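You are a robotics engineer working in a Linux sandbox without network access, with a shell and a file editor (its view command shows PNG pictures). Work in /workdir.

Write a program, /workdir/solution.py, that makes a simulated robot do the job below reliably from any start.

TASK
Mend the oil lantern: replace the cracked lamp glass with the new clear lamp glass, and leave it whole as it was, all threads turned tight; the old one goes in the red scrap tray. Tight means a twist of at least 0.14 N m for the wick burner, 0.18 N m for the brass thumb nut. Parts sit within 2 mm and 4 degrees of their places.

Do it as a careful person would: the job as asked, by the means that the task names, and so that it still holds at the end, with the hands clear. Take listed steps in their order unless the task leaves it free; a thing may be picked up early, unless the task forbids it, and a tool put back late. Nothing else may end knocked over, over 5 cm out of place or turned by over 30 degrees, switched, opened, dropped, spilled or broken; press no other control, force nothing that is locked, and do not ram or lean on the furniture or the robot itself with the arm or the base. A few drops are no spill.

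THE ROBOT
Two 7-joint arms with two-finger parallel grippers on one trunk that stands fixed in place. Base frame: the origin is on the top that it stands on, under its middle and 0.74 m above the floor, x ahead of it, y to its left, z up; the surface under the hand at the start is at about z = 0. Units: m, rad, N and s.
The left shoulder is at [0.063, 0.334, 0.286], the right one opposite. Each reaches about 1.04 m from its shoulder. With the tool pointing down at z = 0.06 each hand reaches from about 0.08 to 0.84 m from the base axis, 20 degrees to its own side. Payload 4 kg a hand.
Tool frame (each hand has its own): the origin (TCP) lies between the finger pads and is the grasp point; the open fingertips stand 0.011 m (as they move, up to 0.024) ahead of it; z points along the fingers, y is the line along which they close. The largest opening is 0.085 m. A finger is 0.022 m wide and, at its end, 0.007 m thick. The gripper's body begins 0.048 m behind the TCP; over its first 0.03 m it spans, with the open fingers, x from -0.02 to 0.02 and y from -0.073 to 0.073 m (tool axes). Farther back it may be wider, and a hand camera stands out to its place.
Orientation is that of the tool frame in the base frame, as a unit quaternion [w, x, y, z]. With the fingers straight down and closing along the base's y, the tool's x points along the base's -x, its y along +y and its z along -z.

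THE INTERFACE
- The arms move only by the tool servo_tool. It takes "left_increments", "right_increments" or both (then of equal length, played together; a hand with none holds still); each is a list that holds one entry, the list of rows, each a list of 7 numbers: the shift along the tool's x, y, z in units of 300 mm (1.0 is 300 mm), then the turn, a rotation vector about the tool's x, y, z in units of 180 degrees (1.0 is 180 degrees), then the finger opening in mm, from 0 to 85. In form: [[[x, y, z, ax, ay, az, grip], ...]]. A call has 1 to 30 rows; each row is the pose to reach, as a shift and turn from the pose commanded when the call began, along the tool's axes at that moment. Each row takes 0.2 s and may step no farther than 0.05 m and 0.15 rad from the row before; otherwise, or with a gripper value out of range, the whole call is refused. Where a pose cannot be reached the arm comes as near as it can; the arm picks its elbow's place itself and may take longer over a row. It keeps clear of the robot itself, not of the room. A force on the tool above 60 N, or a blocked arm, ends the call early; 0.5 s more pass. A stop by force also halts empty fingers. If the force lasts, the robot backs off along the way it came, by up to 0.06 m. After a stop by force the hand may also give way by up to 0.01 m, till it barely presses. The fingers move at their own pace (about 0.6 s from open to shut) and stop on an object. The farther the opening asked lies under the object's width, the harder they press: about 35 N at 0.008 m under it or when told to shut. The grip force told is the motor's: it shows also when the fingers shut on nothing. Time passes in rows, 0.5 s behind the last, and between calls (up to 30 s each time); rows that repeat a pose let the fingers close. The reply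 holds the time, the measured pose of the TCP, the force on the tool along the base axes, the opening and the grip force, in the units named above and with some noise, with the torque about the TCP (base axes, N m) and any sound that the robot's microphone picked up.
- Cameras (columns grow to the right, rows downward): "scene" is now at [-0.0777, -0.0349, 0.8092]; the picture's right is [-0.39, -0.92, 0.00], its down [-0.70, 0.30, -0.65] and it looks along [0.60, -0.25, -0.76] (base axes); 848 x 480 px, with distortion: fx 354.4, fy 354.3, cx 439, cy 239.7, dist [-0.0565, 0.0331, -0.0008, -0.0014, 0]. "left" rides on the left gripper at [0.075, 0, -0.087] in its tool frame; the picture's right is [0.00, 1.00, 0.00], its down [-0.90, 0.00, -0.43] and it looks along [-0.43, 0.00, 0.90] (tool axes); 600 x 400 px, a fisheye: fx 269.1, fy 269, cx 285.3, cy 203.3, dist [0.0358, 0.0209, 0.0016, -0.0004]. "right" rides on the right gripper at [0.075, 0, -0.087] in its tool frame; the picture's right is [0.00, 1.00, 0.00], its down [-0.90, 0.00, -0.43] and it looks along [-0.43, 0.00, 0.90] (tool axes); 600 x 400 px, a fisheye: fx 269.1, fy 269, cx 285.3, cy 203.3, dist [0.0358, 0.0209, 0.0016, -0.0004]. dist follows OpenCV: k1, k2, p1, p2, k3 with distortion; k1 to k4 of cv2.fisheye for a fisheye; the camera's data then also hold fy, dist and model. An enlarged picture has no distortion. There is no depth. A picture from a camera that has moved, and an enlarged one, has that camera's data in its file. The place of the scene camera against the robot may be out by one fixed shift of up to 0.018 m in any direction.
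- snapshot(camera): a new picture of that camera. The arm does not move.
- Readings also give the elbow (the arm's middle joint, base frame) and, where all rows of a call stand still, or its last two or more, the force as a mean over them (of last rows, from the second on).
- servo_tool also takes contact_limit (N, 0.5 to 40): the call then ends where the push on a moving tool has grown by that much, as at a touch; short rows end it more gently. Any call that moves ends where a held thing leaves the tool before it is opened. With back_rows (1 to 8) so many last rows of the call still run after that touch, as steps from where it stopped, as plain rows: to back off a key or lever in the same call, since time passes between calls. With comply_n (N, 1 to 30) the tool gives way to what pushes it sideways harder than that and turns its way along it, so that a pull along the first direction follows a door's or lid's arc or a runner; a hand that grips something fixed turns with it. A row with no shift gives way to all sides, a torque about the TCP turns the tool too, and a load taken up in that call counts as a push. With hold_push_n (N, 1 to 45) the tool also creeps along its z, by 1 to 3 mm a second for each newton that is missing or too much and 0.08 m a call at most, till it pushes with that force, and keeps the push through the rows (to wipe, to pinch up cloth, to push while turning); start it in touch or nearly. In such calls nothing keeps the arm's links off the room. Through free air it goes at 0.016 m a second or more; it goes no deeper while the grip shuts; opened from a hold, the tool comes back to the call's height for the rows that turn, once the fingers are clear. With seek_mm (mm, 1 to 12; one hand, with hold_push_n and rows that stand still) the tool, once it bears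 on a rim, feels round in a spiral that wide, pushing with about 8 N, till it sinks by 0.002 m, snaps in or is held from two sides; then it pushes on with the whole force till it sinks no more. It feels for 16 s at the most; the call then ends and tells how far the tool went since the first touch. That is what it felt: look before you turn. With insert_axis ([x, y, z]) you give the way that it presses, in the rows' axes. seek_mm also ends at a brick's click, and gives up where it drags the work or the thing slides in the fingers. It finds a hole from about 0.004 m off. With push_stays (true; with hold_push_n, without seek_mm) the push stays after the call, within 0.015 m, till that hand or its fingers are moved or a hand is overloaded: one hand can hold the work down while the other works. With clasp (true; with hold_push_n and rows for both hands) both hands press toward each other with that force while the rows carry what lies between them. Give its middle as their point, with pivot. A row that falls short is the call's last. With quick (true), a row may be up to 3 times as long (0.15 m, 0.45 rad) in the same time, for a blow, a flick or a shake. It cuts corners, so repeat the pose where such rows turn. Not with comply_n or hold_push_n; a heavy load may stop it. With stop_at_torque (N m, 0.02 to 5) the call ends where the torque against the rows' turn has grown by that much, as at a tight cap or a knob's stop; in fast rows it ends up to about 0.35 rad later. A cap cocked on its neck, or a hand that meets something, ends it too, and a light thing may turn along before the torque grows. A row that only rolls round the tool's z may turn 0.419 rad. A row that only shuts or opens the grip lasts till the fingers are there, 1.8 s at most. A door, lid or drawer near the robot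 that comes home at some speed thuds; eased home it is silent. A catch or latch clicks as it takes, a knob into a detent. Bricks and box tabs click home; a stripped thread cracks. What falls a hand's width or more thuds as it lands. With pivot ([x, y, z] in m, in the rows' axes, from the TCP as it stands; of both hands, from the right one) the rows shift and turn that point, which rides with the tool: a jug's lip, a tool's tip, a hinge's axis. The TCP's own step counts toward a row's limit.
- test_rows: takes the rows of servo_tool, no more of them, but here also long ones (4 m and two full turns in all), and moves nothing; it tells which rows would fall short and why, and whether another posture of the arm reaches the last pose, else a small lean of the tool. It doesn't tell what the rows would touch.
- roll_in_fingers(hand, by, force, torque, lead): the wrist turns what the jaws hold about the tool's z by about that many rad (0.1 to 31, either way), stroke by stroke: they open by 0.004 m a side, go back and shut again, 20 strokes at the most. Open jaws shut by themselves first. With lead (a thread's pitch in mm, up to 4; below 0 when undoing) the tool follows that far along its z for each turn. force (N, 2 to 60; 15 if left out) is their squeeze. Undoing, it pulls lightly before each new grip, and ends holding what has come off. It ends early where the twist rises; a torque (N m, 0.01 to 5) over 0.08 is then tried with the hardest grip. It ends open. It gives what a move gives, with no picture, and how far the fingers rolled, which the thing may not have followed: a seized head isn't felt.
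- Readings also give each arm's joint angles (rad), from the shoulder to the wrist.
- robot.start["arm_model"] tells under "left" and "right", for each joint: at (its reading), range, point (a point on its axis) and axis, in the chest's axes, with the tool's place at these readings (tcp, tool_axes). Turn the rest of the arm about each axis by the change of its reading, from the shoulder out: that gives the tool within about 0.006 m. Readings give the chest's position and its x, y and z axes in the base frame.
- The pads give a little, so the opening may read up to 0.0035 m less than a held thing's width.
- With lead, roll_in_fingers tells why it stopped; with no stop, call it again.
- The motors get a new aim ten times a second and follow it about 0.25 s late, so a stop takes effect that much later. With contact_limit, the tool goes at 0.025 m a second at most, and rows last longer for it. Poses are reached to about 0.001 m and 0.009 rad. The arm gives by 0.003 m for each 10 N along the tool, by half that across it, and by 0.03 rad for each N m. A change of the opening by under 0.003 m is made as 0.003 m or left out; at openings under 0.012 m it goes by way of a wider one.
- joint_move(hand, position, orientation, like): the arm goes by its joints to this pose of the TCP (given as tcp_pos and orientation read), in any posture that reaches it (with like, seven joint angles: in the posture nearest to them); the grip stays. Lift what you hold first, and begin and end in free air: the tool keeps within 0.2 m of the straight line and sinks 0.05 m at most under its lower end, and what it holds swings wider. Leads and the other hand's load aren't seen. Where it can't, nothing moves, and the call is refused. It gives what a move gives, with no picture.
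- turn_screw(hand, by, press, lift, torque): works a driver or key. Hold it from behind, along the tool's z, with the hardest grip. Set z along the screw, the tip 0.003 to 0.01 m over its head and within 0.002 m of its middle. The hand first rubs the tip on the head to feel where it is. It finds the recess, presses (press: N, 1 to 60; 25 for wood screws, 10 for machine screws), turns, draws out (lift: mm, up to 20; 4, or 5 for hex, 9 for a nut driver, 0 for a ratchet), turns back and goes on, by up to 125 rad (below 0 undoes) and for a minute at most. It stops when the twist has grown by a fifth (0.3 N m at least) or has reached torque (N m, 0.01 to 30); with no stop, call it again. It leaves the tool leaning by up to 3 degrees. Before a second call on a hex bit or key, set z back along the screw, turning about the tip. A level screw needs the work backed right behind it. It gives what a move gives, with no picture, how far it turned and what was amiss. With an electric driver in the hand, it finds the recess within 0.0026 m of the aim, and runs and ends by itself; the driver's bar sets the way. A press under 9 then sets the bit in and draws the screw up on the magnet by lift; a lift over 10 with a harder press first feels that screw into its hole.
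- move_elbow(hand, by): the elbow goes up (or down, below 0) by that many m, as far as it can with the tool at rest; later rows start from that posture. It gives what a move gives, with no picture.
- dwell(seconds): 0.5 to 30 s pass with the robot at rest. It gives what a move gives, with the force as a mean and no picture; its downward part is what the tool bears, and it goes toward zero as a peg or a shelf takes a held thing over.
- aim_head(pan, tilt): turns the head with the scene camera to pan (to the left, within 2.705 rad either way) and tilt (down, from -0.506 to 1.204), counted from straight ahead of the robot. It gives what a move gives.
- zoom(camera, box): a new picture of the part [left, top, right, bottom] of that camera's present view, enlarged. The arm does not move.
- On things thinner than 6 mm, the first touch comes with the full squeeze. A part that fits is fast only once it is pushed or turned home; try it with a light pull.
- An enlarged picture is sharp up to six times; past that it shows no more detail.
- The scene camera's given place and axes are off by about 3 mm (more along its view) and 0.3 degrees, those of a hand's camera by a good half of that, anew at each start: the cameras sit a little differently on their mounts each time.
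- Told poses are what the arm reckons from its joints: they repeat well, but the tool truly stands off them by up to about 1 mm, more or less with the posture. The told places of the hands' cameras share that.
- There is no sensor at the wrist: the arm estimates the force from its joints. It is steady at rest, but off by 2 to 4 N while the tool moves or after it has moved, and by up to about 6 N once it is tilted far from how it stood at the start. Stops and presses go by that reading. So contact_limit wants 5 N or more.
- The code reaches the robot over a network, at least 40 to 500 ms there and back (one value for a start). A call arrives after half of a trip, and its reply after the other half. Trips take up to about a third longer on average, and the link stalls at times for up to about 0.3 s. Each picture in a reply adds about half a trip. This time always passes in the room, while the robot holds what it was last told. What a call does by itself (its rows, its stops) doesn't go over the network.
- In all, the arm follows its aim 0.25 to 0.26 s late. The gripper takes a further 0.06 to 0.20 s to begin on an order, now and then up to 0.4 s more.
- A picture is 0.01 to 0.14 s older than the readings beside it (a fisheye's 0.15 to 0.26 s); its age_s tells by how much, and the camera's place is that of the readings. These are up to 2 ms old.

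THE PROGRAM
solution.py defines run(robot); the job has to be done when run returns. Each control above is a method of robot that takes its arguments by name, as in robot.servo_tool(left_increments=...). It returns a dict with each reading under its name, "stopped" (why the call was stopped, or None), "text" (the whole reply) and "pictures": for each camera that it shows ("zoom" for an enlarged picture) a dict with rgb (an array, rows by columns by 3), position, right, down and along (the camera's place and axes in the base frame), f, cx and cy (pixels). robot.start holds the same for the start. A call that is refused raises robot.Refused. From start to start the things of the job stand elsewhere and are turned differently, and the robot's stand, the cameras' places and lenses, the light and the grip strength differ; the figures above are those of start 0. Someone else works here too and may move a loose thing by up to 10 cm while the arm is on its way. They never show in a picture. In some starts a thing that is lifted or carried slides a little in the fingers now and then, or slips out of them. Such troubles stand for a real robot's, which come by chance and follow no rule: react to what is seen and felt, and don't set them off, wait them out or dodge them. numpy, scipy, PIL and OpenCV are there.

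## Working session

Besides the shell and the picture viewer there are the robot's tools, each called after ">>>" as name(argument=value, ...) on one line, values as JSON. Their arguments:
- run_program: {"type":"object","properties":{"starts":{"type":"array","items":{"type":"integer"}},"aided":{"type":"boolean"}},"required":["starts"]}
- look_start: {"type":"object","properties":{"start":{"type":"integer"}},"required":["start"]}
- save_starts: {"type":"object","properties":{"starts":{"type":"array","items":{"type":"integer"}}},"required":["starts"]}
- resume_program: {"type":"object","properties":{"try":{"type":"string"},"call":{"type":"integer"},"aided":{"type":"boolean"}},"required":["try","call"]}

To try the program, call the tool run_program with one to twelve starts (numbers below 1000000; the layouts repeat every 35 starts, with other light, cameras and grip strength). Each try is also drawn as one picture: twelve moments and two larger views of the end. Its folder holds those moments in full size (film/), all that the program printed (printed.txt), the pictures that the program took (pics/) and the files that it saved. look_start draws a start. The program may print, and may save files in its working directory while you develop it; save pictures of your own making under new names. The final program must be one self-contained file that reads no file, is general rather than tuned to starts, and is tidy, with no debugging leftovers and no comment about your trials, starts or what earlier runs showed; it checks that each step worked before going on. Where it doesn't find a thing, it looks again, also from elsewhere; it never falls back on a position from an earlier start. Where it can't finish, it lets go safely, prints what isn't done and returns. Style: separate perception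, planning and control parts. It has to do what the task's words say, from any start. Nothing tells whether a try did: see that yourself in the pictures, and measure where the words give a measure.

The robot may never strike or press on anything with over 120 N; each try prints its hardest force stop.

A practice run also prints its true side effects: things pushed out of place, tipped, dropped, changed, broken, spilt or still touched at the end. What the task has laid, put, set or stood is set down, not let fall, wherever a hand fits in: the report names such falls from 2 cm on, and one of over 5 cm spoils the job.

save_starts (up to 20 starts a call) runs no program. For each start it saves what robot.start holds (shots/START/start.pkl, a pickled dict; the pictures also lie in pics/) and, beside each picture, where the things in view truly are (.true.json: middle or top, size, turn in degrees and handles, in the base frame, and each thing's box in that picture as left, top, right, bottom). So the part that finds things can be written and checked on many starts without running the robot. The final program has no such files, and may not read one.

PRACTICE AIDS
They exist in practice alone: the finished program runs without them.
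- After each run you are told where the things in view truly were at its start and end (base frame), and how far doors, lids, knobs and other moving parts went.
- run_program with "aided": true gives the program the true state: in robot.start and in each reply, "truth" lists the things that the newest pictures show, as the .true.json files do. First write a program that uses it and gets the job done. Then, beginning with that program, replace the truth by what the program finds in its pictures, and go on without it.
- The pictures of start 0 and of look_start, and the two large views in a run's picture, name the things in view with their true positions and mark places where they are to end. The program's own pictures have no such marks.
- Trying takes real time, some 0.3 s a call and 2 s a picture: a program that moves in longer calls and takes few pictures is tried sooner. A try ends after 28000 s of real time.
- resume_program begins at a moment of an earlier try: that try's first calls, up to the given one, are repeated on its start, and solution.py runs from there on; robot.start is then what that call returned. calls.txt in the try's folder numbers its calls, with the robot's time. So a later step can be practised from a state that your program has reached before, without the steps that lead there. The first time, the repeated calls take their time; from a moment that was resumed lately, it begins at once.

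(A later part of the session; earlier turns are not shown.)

View /workdir/v/m.png

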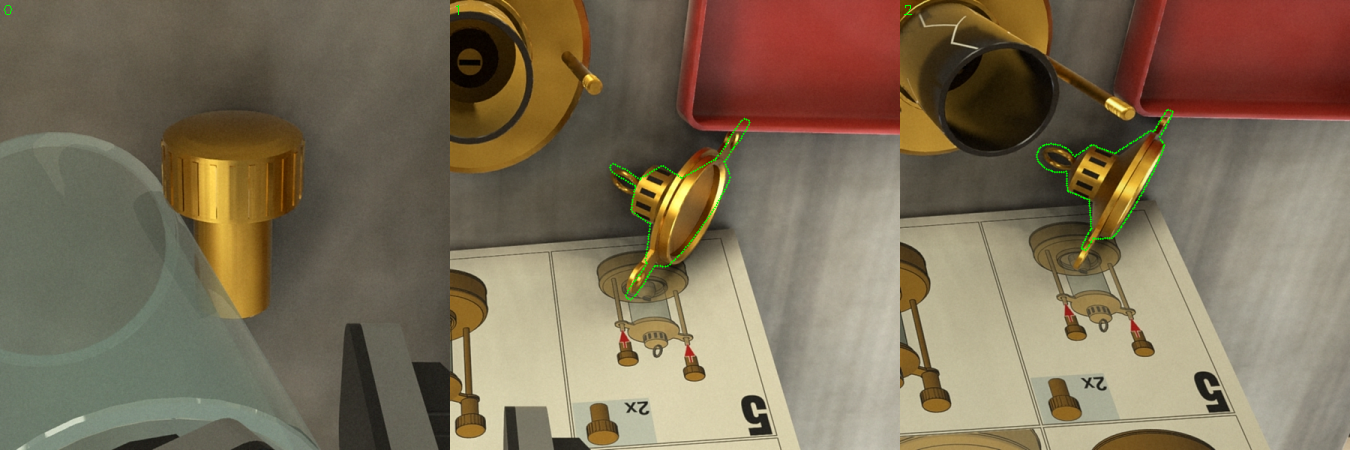

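```bash
cd /workdir && ls && cat mk.sh && wc -l src/* dev/log.py dev/drop.py && cat src/a_head.py && cat dev/drop.py dev/log.py
```

```text
__pycache__
dev
drops.py
k1.py
lg.sh
mk.sh
mont.py
mv.py
old
pics
pr.sh
rect.py
runs
shots
solution.py
src
start0
t1.py
t10.py
t11.py
t12.py
t13.py
t14.py
t15.py
t16.py
t17.py
t18.py
t19.py
t2.py
t20.py
t21.py
t22.py
t23.py
t24.py
t25.py
t26.py
t27.py
t28.py
t29.py
t3.py
t4.py
t5.py
t6.py
t7.py
t8.py
t9.py
tab.py
tl.sh
v
cat src/a_head.py src/b_perception.py src/c_planning.py src/d_control.py "$@" > solution.py; python3 -m py_compile solution.py
  256 src/a_head.py
  391 src/b_perception.py
  327 src/c_planning.py
  651 src/d_control.py
  133 dev/log.py
   49 dev/drop.py
 1807 total
"""Replace the cracked glass of an oil lantern with the clear one.

The left hand steadies the tank while threads are turned. The right hand looks, takes the
lantern apart, sets the old glass in the scrap tray and builds the lantern up again.
Lengths are in metres, angles in degrees, places in the base frame.
"""
from collections import namedtuple
from contextlib import suppress
from copy import copy
from functools import cached_property
from itertools import product

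import cv2
import numpy as np
from scipy.ndimage import maximum_filter1d
from scipy.spatial.transform import Rotation

# ======================================================================================
# Geometry, and the shapes of the parts
# ======================================================================================

UP = np.array([0.0, 0.0, 1.0])
FLAT = np.array([1.0, 1.0, 0.0])


def turn(axis, degrees):
    return Rotation.from_euler(axis, degrees, degrees=True).as_matrix()


def heading(degrees):
    return turn("z", degrees)[:, 0]


def bearing(vector):
    return np.degrees(np.arctan2(vector[1], vector[0])) % 360


def wrapped(degrees, period=360):
    return (degrees + period / 2) % period - period / 2


def apart(a, b):
    """Distance of two points as seen from above."""
    return float(np.hypot(*(a - b)[:2]))


class Pose:
    """A frame: its origin p and its axes as the columns of R."""

    def __init__(self, p=(0.0, 0.0, 0.0), R=np.eye(3)):
        self.p, self.R = np.array(p, float), np.array(R, float)

    def __matmul__(self, other):
        return Pose(self.place(other.p), self.R @ other.R)

    def place(self, points):
        return np.asarray(points) @ self.R.T + self.p

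    def inverse(self):
        return Pose(-self.R.T @ self.p, self.R.T)

    def shifted(self, by):
        return Pose(self.p + by, self.R)

    def at_height(self, z):
        return Pose(self.p * FLAT + z * UP, self.R)

    def nudged(self, six, axes):
        """Shifted by the first three numbers and turned by the rotation vector of the rest."""
        return Pose(self.p + axes @ six[:3], Rotation.from_rotvec(axes @ six[3:]).as_matrix() @ self.R)

    @property
    def yaw(self):
        return bearing(self.R[:, 0])

    @property
    def tilt(self):
        return np.degrees(np.arccos(np.clip(self.R[2, 2], -1, 1)))


def upright(p, yaw=0.0):
    return Pose(p, turn("z", yaw))


def lathe(*profile, x=0.0, z=0.0):
    """Corner points of a convex round solid; the profile lists (radius, height)."""
    angle = np.linspace(0, 2 * np.pi, 40, endpoint=False)
    return np.concatenate([np.c_[x + r * np.cos(angle), r * np.sin(angle), np.full(40, z + h)] for r, h in profile])


def block(xs, ys, zs):
    return np.array([(x, y, z) for x in xs for y in ys for z in zs], float)


def rounded(half_x, half_y, radius, z):
    """Points around a level rectangle with round corners."""
    return np.concatenate([lathe((radius, z))[::2] + (x * (half_x - radius), y * (half_y - radius), 0)
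                           for x, y in product((-1, 1), repeat=2)])


# A shape is a list of convex solids; its origin lies in the middle of its foot.
ROD_OFFSET, ROD_TOP = 0.049, 0.142
TANK_RADIUS, TANK_TOP = 0.061, 0.036
GLASS_RADIUS, GLASS_HEIGHT = 0.026, 0.090
HOOD_SEAT, NUT_SEAT = 0.120, 0.129
BURNER_TOP = 0.068
TRAY_HALF, TRAY_FLOOR, TRAY_TOP = (0.0747, 0.0592), 0.004, 0.029
THREAD_LENGTH, THREAD_PITCH = 0.006, 0.001

TANK = [lathe((0.060, 0.0), (TANK_RADIUS, 0.001), (TANK_RADIUS, 0.0326), (0.0576, TANK_TOP))] + [
    lathe((0.00275, TANK_TOP), (0.00275, ROD_TOP), x=side * ROD_OFFSET) for side in (-1, 1)]
HOOD = [lathe((0.030, 0.0), (0.0343, 0.007), (0.0343, 0.009), (0.015, 0.020)),
        lathe((0.015, 0.020), (0.015, 0.033), (0.004, 0.039)),
        lathe((0.0105, -0.0012), (0.0105, 0.0012)) @ turn("y", 90) + 0.0475 * UP,
        block((-0.043, 0.043), (-0.006, 0.006), (0.0065, 0.009))] + [
    lathe((0.0088, 0.0065), (0.0088, 0.009), x=side * ROD_OFFSET) for side in (-1, 1)]
NUT = [lathe((0.0072, 0.0), (0.0072, 0.0235)), lathe((0.0128, 0.0235), (0.0128, 0.0355), (0.0123, 0.036))]
GLASS = [lathe((GLASS_RADIUS, 0.0), (GLASS_RADIUS, GLASS_HEIGHT))]
TRAY = [np.r_[rounded(0.0704, 0.0549, 0.0075, 0.0), rounded(*TRAY_HALF, 0.010, TRAY_TOP)]]
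BURNER = [lathe((GLASS_RADIUS, TANK_TOP), (GLASS_RADIUS, BURNER_TOP))]


def placed(shape, pose):
    return [pose.place(solid) for solid in shape]


def resting(shape, tilt, spin):
    """The pose in which a shape, spun about its axis, lies on the table at that tilt, its middle over the origin."""
    axes, corners = turn("y", tilt) @ turn("z", spin), np.concatenate(shape)
    return Pose(-axes[:, 2] * FLAT * corners[:, 2].max() / 2 - (corners @ axes[2]).min() * UP, axes)


END_OVER_END = Pose(GLASS_HEIGHT * UP, turn("x", 180))  # leaves a glass as it was
FINGERTIP_EDGE = np.array([0.011, 0.0, 0.024])  # in the tool frame, with the fingers shut


def finger_shape(opening):
    """What the fingers and the palm hide from the hand's camera, in the tool frame."""
    half = opening / 2
    return [block((-0.025, 0.025), (-0.075, 0.075), (-0.045, -0.06))] + [
        np.r_[block((-0.012, 0.012), (side * half, side * (half + 0.010)), (0.024,)),
              block((-0.020, 0.020), (side * half, side * 0.078), (-0.048,))] for side in (-1, 1)]


def tool_pose(point, yaw, pitch=0.0):
    """Fingers down; yaw points from the hand's camera to them, and pitch leans them that way."""
    return Pose(point, turn("z", yaw) @ turn("y", -pitch) @ np.diag([-1.0, 1.0, -1.0]))


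def tool_angles(pose):
    """The yaw and the pitch of a tool pose."""
    return np.array([(bearing(pose.R[:, 1]) - 90) % 360, np.degrees(np.arctan2(-pose.R[2, 0], -pose.R[2, 2]))])


# A thing's width between the fingers; how far from its foot the TCP is when it stands, and the fingertips
# are when it lies; the opening in which the fingers come down around it, and that asked for to hold it.
Grip = namedtuple("Grip", "width height lying gape squeeze")
NUT_GRIP = Grip(0.025, 0.034, 0.030, 0.038, 0.006)
HOOD_GRIP = Grip(0.030, 0.043, 0.034, 0.050, 0.015)
GLASS_GRIP = Grip(0.051, 0.082, 0.077, 0.076, 0.047)
BURNER_GRIP = Grip(0.028, 0.032, None, 0.042, 0.018)


class Thing:
    """Something that can stand on the table: how it looks, and where it is now."""

    def __init__(self, name, body, material, is_round=False, tilts=(0,), sure=0.7, parts=()):
        self.name, self.body, self.material, self.is_round, self.parts = name, body, material, is_round, parts
        self.tilts = tilts  # those at which it can come to rest
        self.sure = sure    # the score of a fit from which on it is not mistaken for anything else
        corners = np.concatenate(body)
        self.height, self.radius = corners[:, 2].max(), np.hypot(*corners[:, :2].T).max()
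        self.state = "loose"
        self.pose = None  # in the base frame, None where it is not known; while it is held, in the tool's

    @property
    def shape(self):
        """Its body with the parts of the same material that are on it."""
        return self.body + [solid for part in self.parts if part.on_lantern and part.material == self.material
                            for solid in placed(part.body, part.seat.shifted(part.lift * UP))]

    @property
    def middle(self):
        return self.pose.place(self.height / 2 * UP)


class Part(Thing):
    """A part of the lantern.

    Off the lantern it is "loose", "held" or "scrapped"; on it "fitted", or "askew" if it has to
    be put on anew, or "dropped" while it is open whether it has fallen back onto its seat.
    On its way to being fitted a nut is first "started" and then "run down".
    """

    def __init__(self, name, body, material, seat, grip, play, is_round=True, state="fitted", **looks):
        super().__init__(name, body, material, is_round, **looks)
        self.seat, self.grip, self.state = upright(seat), grip, state
        self.play = play  # how far off its seat it may be brought and still goes on
        self.lift = 0.0   # how high it stands over its seat
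        self.top = seat[2] + self.height + FINGERTIP_EDGE[2]  # the TCP's height when the fingertips touch it there

    @property
    def on_lantern(self):
        return self.state not in ("loose", "held", "scrapped")

    @property
    def has_fallen_over(self):
        return self.state == "loose" and self.pose is not None and self.pose.tilt > 20


class Scene:
    """What is known about the table and the things on it."""

    def __init__(self):
        self.nuts = [Part("thumb nut", NUT, "brass", (side * ROD_OFFSET, 0, NUT_SEAT), NUT_GRIP, 0.0007,
                          tilts=(0, 76.6, 90, 180), sure=0.75) for side in (-1, 1)]
        self.hood = Part("hood", HOOD, "brass", HOOD_SEAT * UP, HOOD_GRIP, 0.0014, False, tilts=(0, 120), sure=0.55)
        self.old_glass = Part("cracked glass", GLASS, "smoky", TANK_TOP * UP, GLASS_GRIP, 0.002, tilts=(0, 90), sure=0.93)
        self.new_glass = Part("clear glass", GLASS, "clear", TANK_TOP * UP, GLASS_GRIP, 0.002, tilts=(0, 90), state="loose")
        self.parts = [*self.nuts, self.hood, self.old_glass, self.new_glass]
        self.lantern = Thing("lantern", TANK, "brass", sure=0.65, parts=self.parts)
        self.tray = Thing("scrap tray", TRAY, "red")
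        self.table = self.tall = None  # masks over GRID
        self.hold = None               # the pose in which the left hand is to steady the tank
        self.steadied = self.burner_tight = self.checked = False

    @property
    def held(self):
        return next((part for part in self.parts if part.state == "held"), None)

    @property
    def loose(self):
        return [thing for thing in (self.lantern, self.tray, *self.parts) if thing.state == "loose"]

    def seat(self, part):
        """Where the part is, or is to be, on the lantern."""
        return self.lantern.pose @ part.seat.shifted(part.lift * UP)

    def solids(self, *but):
        """Everything that is known to stand on the table."""
        glasses = [(glass.body, self.seat(glass)) for glass in (self.old_glass, self.new_glass) if glass.on_lantern]
        others = [(thing.shape, thing.pose) for thing in (self.lantern, self.tray, *self.parts)
                  if thing.state in ("loose", "scrapped") and thing.pose and thing not in but]
        return [solid for shape, pose in [(BURNER, self.lantern.pose), *glasses, *others] for solid in placed(shape, pose)]

    def around(self, thing, *but):
        """The solids before which the thing can't be made out."""
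        if thing is self.old_glass:
            return []
        return self.solids(thing, *but, self.tray if thing.material == "brass" else None)

    def floor(self, thing, points):
        """The heights at which the thing would stand at those points."""
        if thing.body is not GLASS:
            return np.zeros(len(points))
        return TANK_TOP * (np.linalg.norm((points - self.lantern.pose.p) * FLAT, axis=-1) < TANK_RADIUS)


import random
RND = random.Random(os.urandom(8))
DROPS = {}
QUOTA = {'thumb nut': (0.0, 0), 'hood': (0.6, 1), 'cracked glass': (0.8, 1), 'clear glass': (0.8, 1)}
SEEN = set()
STEP = [0]
_do2 = Mender.do
def do(self, action, thing):
    if not self.scene.held: STEP[0] += 1
    _do2(self, action, thing)
Mender.do = do
_go = Hand.go
LEFT = {}
def go(self, steps):
    part = M.scene.held if self.side == 'right' else None
    if part and STEP[0] not in SEEN:
        SEEN.add(STEP[0]); chance, most = QUOTA[part.name]; LEFT.clear()
        if DROPS.get(part.name, 0) < most and RND.random() < chance: LEFT[STEP[0]] = [RND.uniform(0.0, 0.3)] * 2
    if part and STEP[0] in LEFT:
        at = self.aim.p
        for k, (pose, gape) in enumerate(steps):
            LEFT[STEP[0]][0] -= np.linalg.norm(pose.p - at); at = pose.p
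            if LEFT[STEP[0]][0] < 0:
                whole = LEFT.pop(STEP[0])[1]; DROPS[part.name] = DROPS.get(part.name, 0) + 1
                steps = steps[:k] + [(pose, part.grip.width + 0.008) for pose, _ in (steps[k:] + steps[-1:])[:2]]
                self.play(steps + steps[-1:]); self.fingers(0)
                note('DROP', part.name, round(whole * 1000), self.pose.p * 1000)
                raise Mishap('test drop')
    _go(self, steps)
Hand.go = go
def tr(self):
    note('truth', '; '.join(f"{t['name'][:14]} {np.round(np.array(t['centre']) * 1000)} t{t['tilt']} y{t['yaw']}" for t in things() if 'centre' in t and any(n in t['name'] for n in ('nut', 'hood', 'glass', 'tank'))))
_recover = Mender.recover
def recover(self):
    try: _recover(self)
    finally: tr(self)
Mender.recover = recover
_put = Mender.put_on
def put_on(self, part):
    if part in self.scene.nuts and STOP_EARLY: raise SystemExit
    _put(self, part)
Mender.put_on = put_on
STOP_EARLY = True
_run = run
def run(robot):
    try: _run(robot)
    except SystemExit: print('Done: up to the nuts')


# ---------------- DEV ONLY ----------------
import pickle, time, traceback, os, sys
np.set_printoptions(precision=1, suppress=True, linewidth=220)
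LOG = open('log.txt', 'a')
_print = print
def print(*a):
    _print(*a, file=LOG); LOG.flush()
    if str(a[0]).startswith(('Done', 'Not done')): _print(f'#{NCALL[0]}', str(a[0])[:90])
M = None
RESUME = None
def T(): return round(M.right.readings['time_s'])
def things():
    t = M.right.readings.get('truth', []) if M else []
    return t.get('things', t) if isinstance(t, dict) else t
def truth_of(name, near):
    c = [t for t in things() if name in t['name'] and 'centre' in t]
    return min(c, key=lambda t: np.linalg.norm(np.array(t['centre']) - near)) if c else None
NAMES = {'thumb nut': 'nut', 'hood': 'hood', 'cracked glass': 'cracked', 'clear glass': 'clear lamp', 'lantern': 'tank', 'scrap tray': 'tray'}
def note(*a): print(f'  #{NCALL[0]} t{T()}', *a)
_call = Hand.call
NCALL = [0]
def call(self, tool, **kw):
    try: r = _call(self, tool, **kw)
    except Exception as e:
        print('REFUSED', tool, repr(e)[:200]); raise
    NCALL[0] += 1
    std = ('time_s', 'left_', 'right_', 'chest', 'head pan', 'left joints allow', 'right joints allow', 'every row is in')
    ex = [l for l in r['text'].split('\n') if l and not l.startswith(std + ('hardest press', 'stops so far'))]
    if tool not in ('zoom', 'snapshot') and (r['stopped'] or ex):
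        why = (r['stopped'] or '').replace('the force on the tool changed by as much as', 'contact')
        if 'contact was asked' in why: why = 'contact'
        note(f'{self.side} z{self.pose.p[2]*1000:.1f}', why[:110], '|', str([e for e in ex if not e.startswith('stopped')])[:200])
    return r
Hand.call = call
_view = Eye.view
def view(self, picture, load=True):
    v = _view(self, picture, load)
    if self.hand.side == 'right' and M:
        pickle.dump(dict(picture, rgb=cv2.imencode('.png', picture['rgb'])[1], tcp=(v.tool.p, v.tool.R), fingers=v.fingers, mount=self.mount, truth=things(), state=state_of(M, False)), open(f'v{NCALL[0]:03d}.pkl', 'wb'))
    return v
Eye.view = view
def pk(p): return None if p is None else (p.p, p.R)
def state_of(m, maps=True):
    s = m.scene
    return dict(things=[dict(state=t.state, pose=pk(t.pose), **({k: getattr(t, k) for k in ('lift', 'top')} if t in s.parts else {})) for t in (s.lantern, s.tray, *s.parts)],
                table=None if s.table is None else np.packbits(s.table), tall=None if s.tall is None else np.packbits(s.tall), hold=pk(s.hold), flags=(s.steadied, s.burner_tight, s.checked), mount=m.eye.mount,
                hands=[(pk(h.aim), h.gape) for h in (m.left, m.right)])
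def restore(s, d):
    for t, e in zip((s.lantern, s.tray, *s.parts), d['things']):
        t.__dict__.update(e); t.pose = e['pose'] and Pose(*e['pose'])
    s.table, s.tall = (None if d[k] is None else np.unpackbits(d[k])[:GRID[..., 0].size].reshape(GRID.shape[:2]).astype(bool) for k in ('table', 'tall'))
    s.hold = d['hold'] and Pose(*d['hold']); s.steadied, s.burner_tight, s.checked = d['flags']
def wrap(name, after):
    f = getattr(Mender, name)
    def g(self, *a, **k):
        r = f(self, *a, **k); after(self, r, *a); return r
    setattr(Mender, name, g)
_do = Mender.do
def do(self, action, thing):
    print(f'#{NCALL[0]} t{T()} == {action} {thing.name}'); pickle.dump(state_of(self), open(f's{NCALL[0]:03d}.pkl', 'wb')); _do(self, action, thing)
Mender.do = do
def lantern_note(self, *a):
    L = self.scene.lantern.pose; t = truth_of('tank', L.p)
    note('lantern', L.p[:2] * 1000, round(L.yaw, 1), *(['true', t['centre'][:2], t['yaw'], t['tilt']] if t else []))
wrap('measure_lantern', lantern_note); wrap('calibrate', lantern_note)
def survey_note(self, r):
    out = []
    for p in self.scene.loose[1:]:
        t = truth_of(NAMES[p.name], p.middle)
        out.append(f"{p.name} {(p.middle[:2] * 1000).round()} t{p.pose.tilt:.0f}" + (f"/{t['tilt']} err {apart(np.array(t['centre']), p.middle) * 1000:.1f}" if t else ''))
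    note('survey', '; '.join(out))
wrap('survey', survey_note)
def inspect_note(self, r, part):
    tool = self.right.pose; t = truth_of(NAMES[part.name], tool.p)
    note(f'inhand {part.name}', part.middle * 1000, f'sw {swing_of(part):.1f} y{(tool @ part.pose).yaw % 180:.0f} F {self.right.read("grip_force")}', *(['true', tool.inverse().place(np.array(t['centre'])) * 1000, t['tilt'], t['yaw'] % 180] if t else []))
wrap('inspect', inspect_note)
_fl = Mender.feel_lift
def feel_lift(self, part):
    before = part.lift; _fl(self, part); note(f'top {part.name} lift {part.lift*1000:.2f} counted {before*1000:.2f}')
Mender.feel_lift = feel_lift
_ex = examine
def examine(view, scene, thing, near):
    f = _ex(view, scene, thing, near); mid = f.pose.place(thing.height / 2 * UP) if f.pose else near; t = truth_of(NAMES[thing.name], mid)
    note(f'examine {thing.name} {(mid[:2] * 1000).round()} t{f.pose.tilt if f.pose else 0:.0f} m{f.match:.2f} s{f.in_sight:.2f}', f"true t{t['tilt']} err {apart(np.array(t['centre']), mid) * 1000:.1f}" if t else 'none')
    return f
Globals = globals(); Globals['examine'] = examine
def grasp_note(self, r, part, pose):
    if abs(swing_of(part)) > 20: note('grasp', tool_angles(self.right.pose), 'el', self.right.read('elbow')[2], np.array(self.right.read('joint angles')))
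wrap('grasp', grasp_note)
_rel = Mender.release
def release(self, part, state, pose=None):
    if abs(swing_of(part) if part.state == 'held' else 0) > 20: note('release', self.right.pose.p * 1000, tool_angles(self.right.pose), 'el', self.right.read('elbow')[2], np.array(self.right.read('joint angles')))
    _rel(self, part, state, pose)
Mender.release = release
wrap('press_tank', lambda self, r: note('pressed', self.left.pose.p * 1000, self.left.read('ft_force')))
STROKES = []
_turn = Mender.turn_nut
def turn_nut(self, nut, degrees):
    R = self.right; ax = self.scene.seat(nut).p; e0 = (R.pose.p - ax)[:2] * 1000; t0 = R.readings['time_s']; n0 = NCALL[0]
    _turn(self, nut, degrees); e1 = (R.pose.p - ax)[:2] * 1000
    STROKES.append(f"{np.hypot(*e0):.1f}/{np.hypot(*e1):.1f}/{180 - R.pose.tilt:.1f}/{R.read('moment')[2]:.2f}")
Mender.turn_nut = turn_nut
def screw_note(self, r, nut, lift):
    note(f'screw {lift*1000:.2f}', ' '.join(STROKES), 'el', round(self.right.read('elbow')[2], 3), 'L', self.left.pose.p[:2] * 1000); STROKES.clear()
wrap('screw', screw_note)
MZ = []
_call2 = Hand.call
def call2(self, tool, **kw):
    r = _call2(self, tool, **kw); MZ.append((round(tool_angles(self.pose)[0]), self.read('moment')[2])); del MZ[:-6]; return r
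Hand.call = call2
wrap('twist', lambda self, r, *a: note(f'twist {r:.2f}', MZ))
def run(robot):
    global M
    t0 = time.time()
    try:
        if RESUME:
            name, k = RESUME; now = robot.start
            first = pickle.load(open(f"/workdir/shots/{name.split('start')[1]}/start.pkl", 'rb'))
            class Stand: start = first; Refused = robot.Refused
            m = Mender(Stand); m.robot = m.left.robot = m.right.robot = robot
            m.right.readings.update({a: b for a, b in now.items() if a != 'pictures'})
            d = pickle.load(open(f'/workdir/runs/{name}/s{k:03d}.pkl', 'rb')); restore(m.scene, d)
            m.eye.mount, m.calibrated, NCALL[0] = d['mount'], True, k
            for h, (aim, gape) in zip((m.left, m.right), d['hands']): h.aim, h.gape = Pose(*aim), gape
            M = m
        else:
            M = Mender(robot)
        M.mend()
    except Exception as e:
        print(traceback.format_exc()[-700:]); _print('FAILED', NCALL[0], repr(e)[:200])
    _print('wall', round(time.time() - t0))
```

```bash
cd /workdir && cat src/b_perception.py
```

```text
# ======================================================================================
# Perception
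# ======================================================================================

class View:
    """A picture, its camera, and maps of how much each pixel looks like each material."""

    def __init__(self, picture, tool=None, fingers=()):
        self.picture, self.tool = picture, tool
        self.size = picture["rgb"].shape[1::-1]
        self.focal = np.array([picture["f"], picture.get("fy", picture["f"])])
        self.centre = np.array([picture["cx"], picture["cy"]])
        self.told = Pose(picture["position"], np.array([picture["right"], picture["down"], picture["along"]]).T)
        self.camera = self.told
        self.fingers = fingers

    def remount(self, error):
        """Correct the camera's place by how it sits on the hand (six numbers, tool axes)."""
        self.camera = self.told.nudged(error, self.tool.R)
        return self

    def without(self, solids):
        """The same view with what these solids cover left out."""
        view = copy(self)
        view.hidden = self.hidden | self.cover(solids, 2)
        return view

    def project(self, points):
        local = (np.asarray(points) - self.camera.p) @ self.camera.R
        across, depth = local[..., :2], local[..., 2:]
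        k = self.picture.get("dist")
        if self.picture.get("model") == "fisheye":
            radius = np.linalg.norm(across, axis=-1, keepdims=True) + 1e-12
            angle = np.arctan2(radius, depth)
            across = across / radius * angle * np.polyval([*k[::-1], 1], angle ** 2)
        else:
            across = across / np.maximum(depth, 1e-3)
            if k is not None:
                across = across * np.polyval([k[4], k[1], k[0], 1], np.sum(across ** 2, axis=-1, keepdims=True))
        return self.centre + self.focal * across

    def shows(self, pixels, border=0):
        return np.all((pixels >= border) & (pixels <= np.array(self.size) - 1 - border), axis=-1)

    def pixels_per_metre(self, point):
        return self.focal[0] / np.linalg.norm(point - self.camera.p)

    def cover(self, solids, grow=0):
        """Mask of the pixels that the solids cover."""
        mask = np.zeros(self.size[::-1], np.uint8)
        for solid in solids:
            pixels = np.clip(self.project(solid), -2e4, 2e4)
            cv2.fillConvexPoly(mask, cv2.convexHull(np.round(pixels * 8).astype(np.int32)), 1, shift=3)
        return cv2.dilate(mask, disc(grow)) if grow else mask

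    @cached_property
    def hidden(self):
        return self.cover(self.fingers, 2)

    @cached_property
    def tones(self):
        """Greenness, yellowness and brightness (logarithms), counted from the grey table's."""
        red, green, blue = np.log(cv2.GaussianBlur(self.picture["rgb"].astype(np.float32), (0, 0), 1.0) + 4).transpose(2, 0, 1)
        tones = np.dstack([green - red, green - blue, green])
        grey = (np.abs(tones[..., 0] + 0.08) < 0.2) & (np.abs(tones[..., 1] - 0.15) < 0.25) & (green > 4.1)
        return tones - np.median(tones[grey] if grey.any() else tones.reshape(-1, 3), axis=0)

    def material(self, name):
        green, yellow, bright = self.tones.transpose(2, 0, 1)
        if name == "brass":
            return ramp(yellow, 0.10, 0.50) * ramp(green, -0.95, -0.70)
        if name == "red":
            return ramp(-green, 0.25, 0.75) * ramp(-yellow, -0.45, -0.25)
        if name == "clear":
            return ramp(green, 0.0, 0.11) * ramp(bright, -0.9, -0.6)
        return ramp(green - bright, 0.2, 0.7)

    def layers(self, material):
        """The maps in which to look for edges. Smoky glass takes on the look of what is behind it: any edge will do."""
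        return cv2.split(self.tones / np.float32(0.7)) if material == "smoky" else [self.material(material)]


def edge_strength(falls):
    """One measure from how steeply each layer falls outward; among several layers, a rise counts as well."""
    return falls[0] if len(falls) == 1 else np.linalg.norm(falls, axis=0)


def ramp(values, low, high):
    return np.clip((values - low) / (high - low), 0, 1)


def disc(radius):
    return cv2.getStructuringElement(cv2.MORPH_ELLIPSE, (2 * int(radius) + 1,) * 2)


def sample(image, pixels):
    """Interpolated values at a two-dimensional array of pixels."""
    return cv2.remap(image, pixels.astype(np.float32), None, cv2.INTER_LINEAR, borderMode=cv2.BORDER_REPLICATE)


def outline(view, shape, pose, spacing=0.0015):
    """Points of the shape (own frame) on its outline, their outward normals in the picture, and which are in sight."""
    projected = [view.project(solid).astype(np.float32) for solid in placed(shape, pose)]
    corners = [cv2.convexHull(pixels, returnPoints=False)[:, 0] for pixels in projected]
    step = max(1.5, spacing * view.pixels_per_metre(pose.p))
    points, normals, in_sight = [], [], []
    for index, (solid, pixels, ring) in enumerate(zip(shape, projected, corners)):
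        ring = np.r_[ring, ring[0]]
        sides = np.diff(pixels[ring], axis=0)
        lengths = np.linalg.norm(sides, axis=1) + 1e-9
        run = np.r_[0, np.cumsum(lengths)]
        at = np.arange(step / 2, run[-1], max(step, run[-1] / 400))
        side = np.searchsorted(run, at) - 1
        share = ((at - run[side]) / lengths[side])[:, None]
        point = solid[ring[side]] * (1 - share) + solid[ring[side + 1]] * share
        normal = sides[side][:, ::-1] * [1, -1] / lengths[side, None]
        beyond = view.project(pose.place(point)) + normal * step / 2
        column, row = np.clip(np.round(beyond), 0, np.array(view.size) - 1).astype(int).T
        keep = view.cover(placed(shape[:index] + shape[index + 1:], pose))[row, column] == 0
        points.append(point[keep])
        normals.append(normal[keep])
        in_sight.append((view.shows(beyond, 3) & (view.hidden[row, column] == 0))[keep])
    return np.concatenate(points), np.concatenate(normals), np.concatenate(in_sight)


def find_edges(layers, pixels, normals, reach):
    """Where, along each normal, the material ends: the offset, and how clear that edge is."""
    width = 4
    offsets = np.arange(-int(reach) - width - 1, int(reach) + width + 2)
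    profiles = [sample(layer, pixels[:, None] + offsets[None, :, None] * normals[:, None]) for layer in layers]
    taps = np.arange(-width, width + 1)
    kernel = -taps * np.exp(-0.5 * (taps / 2.0) ** 2)
    fall = edge_strength([cv2.filter2D(profile, -1, kernel[None] / kernel[:width].sum())[:, width:-width] for profile in profiles])
    offsets = offsets[width:-width]
    best = 1 + np.argmax((fall * (1 - 0.5 * (offsets / offsets[-1]) ** 2))[:, 1:-1], axis=1)
    before, peak, after = (fall[np.arange(len(best)), best + k] for k in (-1, 0, 1))
    fine = np.clip(0.5 * (before - after) / np.minimum(before - 2 * peak + after, -1e-6), -1, 1)
    return offsets[best] + fine, peak


class Fit:
    """A fitted pose, the share of its outline that is in sight, and the share of that which was seen."""

    def __init__(self, pose=None, match=0.0, in_sight=0.0, mount=None):
        self.pose, self.match, self.in_sight, self.mount = pose, match, in_sight, mount

    @property
    def score(self):
        return self.match * min(1.0, self.in_sight / 0.5)


def fit_outline(views, shape, material, guess, freedom, reach=0.008, axes=np.eye(3), calibrate=False):
    """Move a shape from the guess until its outline lies on the material's edges in all views.

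    Freedom tells how far the guess may be off along and about the axes; zero holds it fixed.
    With calibrate, the place of the camera on the hand is fitted along with the pose.
    """
    doubt = np.r_[freedom, MOUNT_DOUBT * calibrate, EDGE_DOUBT]
    free = np.flatnonzero(doubt)
    layers = [view.layers(material) for view in views]

    def unpack(values):
        full = np.zeros(13)
        full[free] = values * doubt[free]
        if calibrate:
            for view in views:
                view.remount(full[6:12])
        return guess.nudged(full[:6], axes), full[6:12], full[12]

    def misses(values, edges):
        pose, _, swell = unpack(values)
        return np.concatenate([np.sum((view.project(pose.place(points)) - seen) * normals, axis=1) / zoom + swell
                               for view, points, normals, seen, zoom in edges])

    values = np.zeros(len(free))
    for span in np.r_[np.geomspace(reach, 0.0015, 5), 0.0015]:
        pose = unpack(values)[0]
        edges, expected, whole = [], 0, 0
        for view, images in zip(views, layers):
            points, normals, in_sight = outline(view, shape, pose)
            points, normals, whole = points[in_sight], normals[in_sight], whole + len(points)
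            if len(points):
                pixels = view.project(pose.place(points))
                zoom = view.focal[0] / np.linalg.norm(pose.place(points) - view.camera.p, axis=1)
                offset, strength = find_edges(images, pixels, normals, max(3, span * zoom.mean()))
                keep = strength > 0.15
                edges.append((view, points[keep], normals[keep], (pixels + offset[:, None] * normals)[keep], zoom[keep]))
                expected += len(points)
        if sum(len(edge[1]) for edge in edges) < 15:
            return Fit(guess, 0.0, expected / max(whole, 1))
        for _ in range(3):
            miss = misses(values, edges)
            slopes = np.array([misses(values + 0.01 * step, edges) - miss for step in np.eye(len(free))]) / 0.01
            weights = 1 / (1 + (miss / (span / 4)) ** 2) / (3 * EDGE_DOUBT) ** 2
            values -= np.linalg.solve(slopes * weights @ slopes.T + np.eye(len(free)), slopes * weights @ miss + values)
    slack = max(GLASS_WALL if material == "smoky" else 0.0008, 1.2 / np.concatenate([edge[4] for edge in edges]).mean())
    pose, mount, _ = unpack(values)
    return Fit(pose, np.sum(np.abs(misses(values, edges)) < slack) / expected, expected / whole, mount)


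EDGE_DOUBT = 0.0002
GLASS_WALL = 0.0025  # where any edge will do, the inner one of a rim does too
MOUNT_DOUBT = np.array([0.002, 0.002, 0.002, 0.003, 0.003, 0.003])
ON_TABLE = np.array([0.02, 0.02, 0, 0, 0, 0.3])
GOOD_MATCH = 0.65
GRID_STEP = 0.005
GRID = np.stack(np.meshgrid(np.arange(0.0, 1.0, GRID_STEP), np.arange(-0.8, 0.5, GRID_STEP), [0.0], indexing="ij"), -1)[:, :, 0]
NEIGHBOURHOOD = 0.003 * np.array([(x, y, 0) for x, y in product(range(-15, 16), repeat=2) if np.hypot(x, y) <= 15])


def likely_places(views, shape, material, count, allowed=True):
    """The cells of GRID where the shape would best explain a lone patch of the material in the views."""
    places = GRID.reshape(-1, 3)
    corners = np.concatenate(shape)
    corners = corners[np.unique(np.argmax(corners @ PROBES.T, axis=0))]
    middle = corners.mean(axis=0)
    total, seen, struck = np.zeros(len(places)), np.zeros(len(places)), np.zeros(len(places), bool)
    looks = []
    for view in views:
        pixels = view.project(places + middle)
        likeness = view.material(material) * (1 - view.hidden)
        shown = view.shows(pixels) & (sample(view.hidden, pixels.reshape(-1, 2, 2)).ravel() == 0)
        struck |= shown & (sample(cv2.blur(likeness, (7, 7)), pixels.reshape(-1, 2, 2)).ravel() > 0.25)
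        looks.append((view, cv2.integral(likeness), shown))
    for view, sums, shown in looks:
        chosen = np.flatnonzero(shown & struck)
        pixels = view.project(places[chosen, None] + corners)
        low, high = pixels.min(axis=1), pixels.max(axis=1)
        inner, inner_area = box_sums(sums, low, high)
        outer, outer_area = box_sums(sums, low - 0.2 * (high - low), high + 0.2 * (high - low))
        total[chosen] += inner / (inner_area + 1) - 1.5 * (outer - inner) / (outer_area - inner_area + 1)
        seen[chosen] += 1
    score = total / (seen + 0.5) * np.ravel(allowed)
    found = []
    while len(found) < count and score.max() > 0.05:
        found.append(places[np.argmax(score)])
        score[np.linalg.norm(places - found[-1], axis=1) < 0.5 * np.ptp(corners[:, :2], axis=0).max()] = 0
    return found


PROBES = np.array([turn("z", around) @ turn("y", up)[:, 0] for around in range(0, 360, 30) for up in (-60, -10, 10, 60)])


def box_sums(sums, low, high):
    limit = np.array(sums.shape[::-1]) - 1
    (left, top), (right, bottom) = (np.clip(np.round(corner), 0, limit).astype(int).T for corner in (low, high))
    return sums[bottom, right] - sums[top, right] - sums[bottom, left] + sums[top, left], (right - left) * (bottom - top)


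def edge_maps(view, material, blur):
    """For each of 16 directions, how clearly an edge that faces that way lies within the blur of each pixel."""
    slopes = [np.gradient(cv2.GaussianBlur(layer, (0, 0), 1.2)) for layer in view.layers(material)]
    maps = []
    for across, down, _ in (heading(angle).astype(np.float32) for angle in np.arange(0, 360, 22.5)):
        facing = edge_strength([-across * dx - down * dy for dy, dx in slopes])
        aslant = np.abs(edge_strength([across * dy - down * dx for dy, dx in slopes]))
        near = cv2.dilate(ramp(facing - aslant, 0.005, 0.04), disc(blur))
        maps.append(np.pad(np.where(view.hidden, 0.4, cv2.blur(near, (3, 3))), 1, constant_values=0.3))
    return np.array(maps)


def ways_to_rest(thing):
    """Poses over the origin that come near to any in which the thing can rest."""
    for tilt in thing.tilts:
        yaws = range(0, 360, 15) if tilt % 180 else (0,) if thing.is_round else range(0, 180, 10)
        spins = range(60, 121, 15) if tilt and not thing.is_round else (0,)
        for yaw, spin in product(yaws, spins):
            yield upright(np.zeros(3), yaw) @ resting(thing.shape, tilt, spin)


def search(view, scene, thing, near):
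    """The best fit of the thing in the neighbourhood of a point, in any way that it can rest there."""
    maps = edge_maps(view, thing.material, max(1.0, 0.002 * view.pixels_per_metre(near)))
    places = near * FLAT + NEIGHBOURHOOD
    places[:, 2] = scene.floor(thing, places)
    guesses = []
    for rest in ways_to_rest(thing):
        points, normals, _ = outline(view, thing.shape, rest.shifted(places[len(places) // 2]), 0.004)
        if len(points):
            pixels = view.project(rest.place(points) + places[:, None])
            column, row = np.clip(pixels + 1.5, 0, np.add(view.size, 1)).astype(int).T
            scores = maps[np.round(bearing(normals.T) / 22.5).astype(int)[:, None] % 16, row, column].mean(axis=0)
            guesses.append(Fit(rest.shifted(places[scores.argmax()]), scores.max(), 1.0))
    fits = [fit_outline([view], thing.shape, thing.material, guess.pose, ON_TABLE, 0.005) for guess in best_first(guesses)[:6]]
    return best_first(fits)[0]


def best_first(fits):
    return sorted(fits, key=lambda fit: -fit.score) or [Fit(Pose())]


def refit(view, thing):
    """The fit of the thing near to where it was."""
    return fit_outline([view], thing.shape, thing.material, thing.pose, ON_TABLE, 0.01) if thing.pose else Fit()


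def examine(view, scene, thing, near):
    """The best fit of the thing in a close view: as it was, or else in any way near that point."""
    fit = refit(view, thing)
    return fit if fit.score > max(0.9, thing.sure) else best_first([fit, search(view, scene, thing, near)])[0]


def locate(view, look_closer, scene, things):
    """Look for the things where they were, and else all over the table; returns the poses of those found.

    What seems to be the thing in a new place is fitted in an enlarged picture, which look_closer takes.
    """
    fits = {thing: refit(view.without(scene.around(thing)), thing) for thing in things}
    found = {thing: fit.pose for thing, fit in fits.items() if fit.score > max(GOOD_MATCH, thing.sure)}
    on_table = np.ones(GRID.shape[:2], bool) if scene.table is None else distance_to(scene.table) < 0.02
    for thing in things:
        if thing in found or (thing.pose and fits[thing].in_sight < 0.35):
            continue
        others = scene.around(thing, *things) + [solid for other, pose in found.items()
                                                 for solid in placed(other.shape, pose) if other is not scene.tray]
        places = likely_places([view.without(others)], thing.shape, thing.material, 5, on_table)
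        for place in places + [scene.lantern.pose.p] * (thing is scene.old_glass):  # on the tank it is no lone patch
            close = look_closer(place + thing.height / 2 * UP, thing.radius + thing.height / 2 + 0.03)
            fit = examine(close.without(others), scene, thing, place)
            middle = fit.pose.place(thing.height / 2 * UP)
            if fit.score > thing.sure and at_cells(on_table, middle) and (thing is scene.lantern or apart(middle, scene.lantern.pose.p) > 0.008):
                found[thing] = fit.pose
                break
    return found


def pose_in_fingers(view, part):
    """How the held part sits in the tool frame: as before, unless it has clearly slid, turned or swung."""
    shape = placed(part.shape, part.pose)
    downs, turns, spin = (0, 0.004, 0.008, 0.012), (0,) if part.is_round else (0, -6, 6, -12, 12), 0.1 * (not part.is_round)

    material = "dark" if part.material == "smoky" else part.material

    def best(starts, freedom):
        fits = [fit_outline([view], shape, material, view.tool @ start, freedom, 0.003, view.tool.R) for start in starts]
        return max(fits, key=lambda fit: fit.match * fit.in_sight)

    slid = best([Pose(down * UP, turn("z", by)) for down in downs for by in turns], [0.0007, 0.0004, 0.004, 0, 0, spin])
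    if slid.match < 0.85:
        swung = best([Pose(down * UP, turn("y", by)) for down in downs[::2] for by in (-24, -12, 0, 12, 24)],
                     [0.002, 0.0004, 0.004, 0, 0.1, spin])
        if swung.match > max(slid.match + 0.12, 0.8) and swung.in_sight > 0.3:
            return view.tool.inverse() @ swung.pose @ part.pose
    if slid.match < 0.5 or slid.in_sight < 0.2:
        return part.pose
    change = view.tool.inverse() @ slid.pose
    return Pose(change.p * UP * (abs(change.p[2]) > 0.0015), change.R) @ part.pose


def tray_is_filled(view, tray):
    """Whether something dark stands or lies on the tray's floor."""
    floor = view.cover([tray.pose.place(block((-0.058, 0.058), (-0.044, 0.044), (TRAY_FLOOR,)))]) > view.hidden
    red = (view.tones[..., 2] - view.tones[..., 0])[floor]
    return red.size > 100 and np.mean(red < np.percentile(red, 75) - 0.45) > 0.06


def map_table(view, known):
    """Two masks over GRID: table that is bare or bears a known solid, and unknown things that may be tall."""
    things = view.cover(known, 7)
    beside = (view.cover(known, 22) > things) & (view.hidden == 0)
    tones = cv2.GaussianBlur(view.tones, (0, 0), 1.0)
    green, yellow, bright = (tones - np.median(tones[beside], axis=0)).transpose(2, 0, 1)
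    shade = bright + 1.5 * yellow
    slope = np.hypot(cv2.Sobel(shade, -1, 1, 0), cv2.Sobel(shade, -1, 0, 1)) / 8
    plain = (np.abs(green) < 0.09) & (np.abs(yellow) < 0.08) & (shade > -0.8) & (shade < 0.4) & (slope < 0.03)
    plain = cv2.morphologyEx((plain & (view.hidden == 0)).astype(np.uint8), cv2.MORPH_OPEN, disc(3))
    labels = cv2.connectedComponents(plain, connectivity=4)[1]
    around = np.bincount(labels[beside], minlength=labels.max() + 1)
    around[0] = 0
    table = np.isin(labels, np.flatnonzero(around > 0.15 * around.sum())) | (things > 0)
    table = cv2.dilate(cv2.morphologyEx(table.astype(np.uint8), cv2.MORPH_CLOSE, disc(6)), disc(2))
    # Past the table's edge lies the plain floor; what stands on the table has colour or dark marks.
    marked = ((np.abs(green) > 0.15) | (np.abs(yellow) > 0.25) | (bright < -0.7)) & (table == 0) & (view.hidden == 0)
    marked = cv2.morphologyEx(marked.astype(np.uint8), cv2.MORPH_OPEN, disc(2))
    pixels = view.project(GRID)
    shown = view.shows(pixels)
    table, marked, hidden = ((sample(mask, pixels) > 0) & shown for mask in (table, marked, view.hidden))
    return table, ~table & ((distance_to(marked) < 0.09) | hidden)


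def at_cells(values, points):
    """What a map over GRID holds at the points."""
    cells = np.round((points - GRID[0, 0])[..., :2] / GRID_STEP).astype(int)
    return values[tuple(np.moveaxis(np.clip(cells, 0, np.array(values.shape) - 1), -1, 0))]


def distance_to(cells):
    """For each cell of GRID, how far it is to the nearest of the given cells."""
    return cv2.distanceTransform((~cells).astype(np.uint8), cv2.DIST_L2, 5) * GRID_STEP
```

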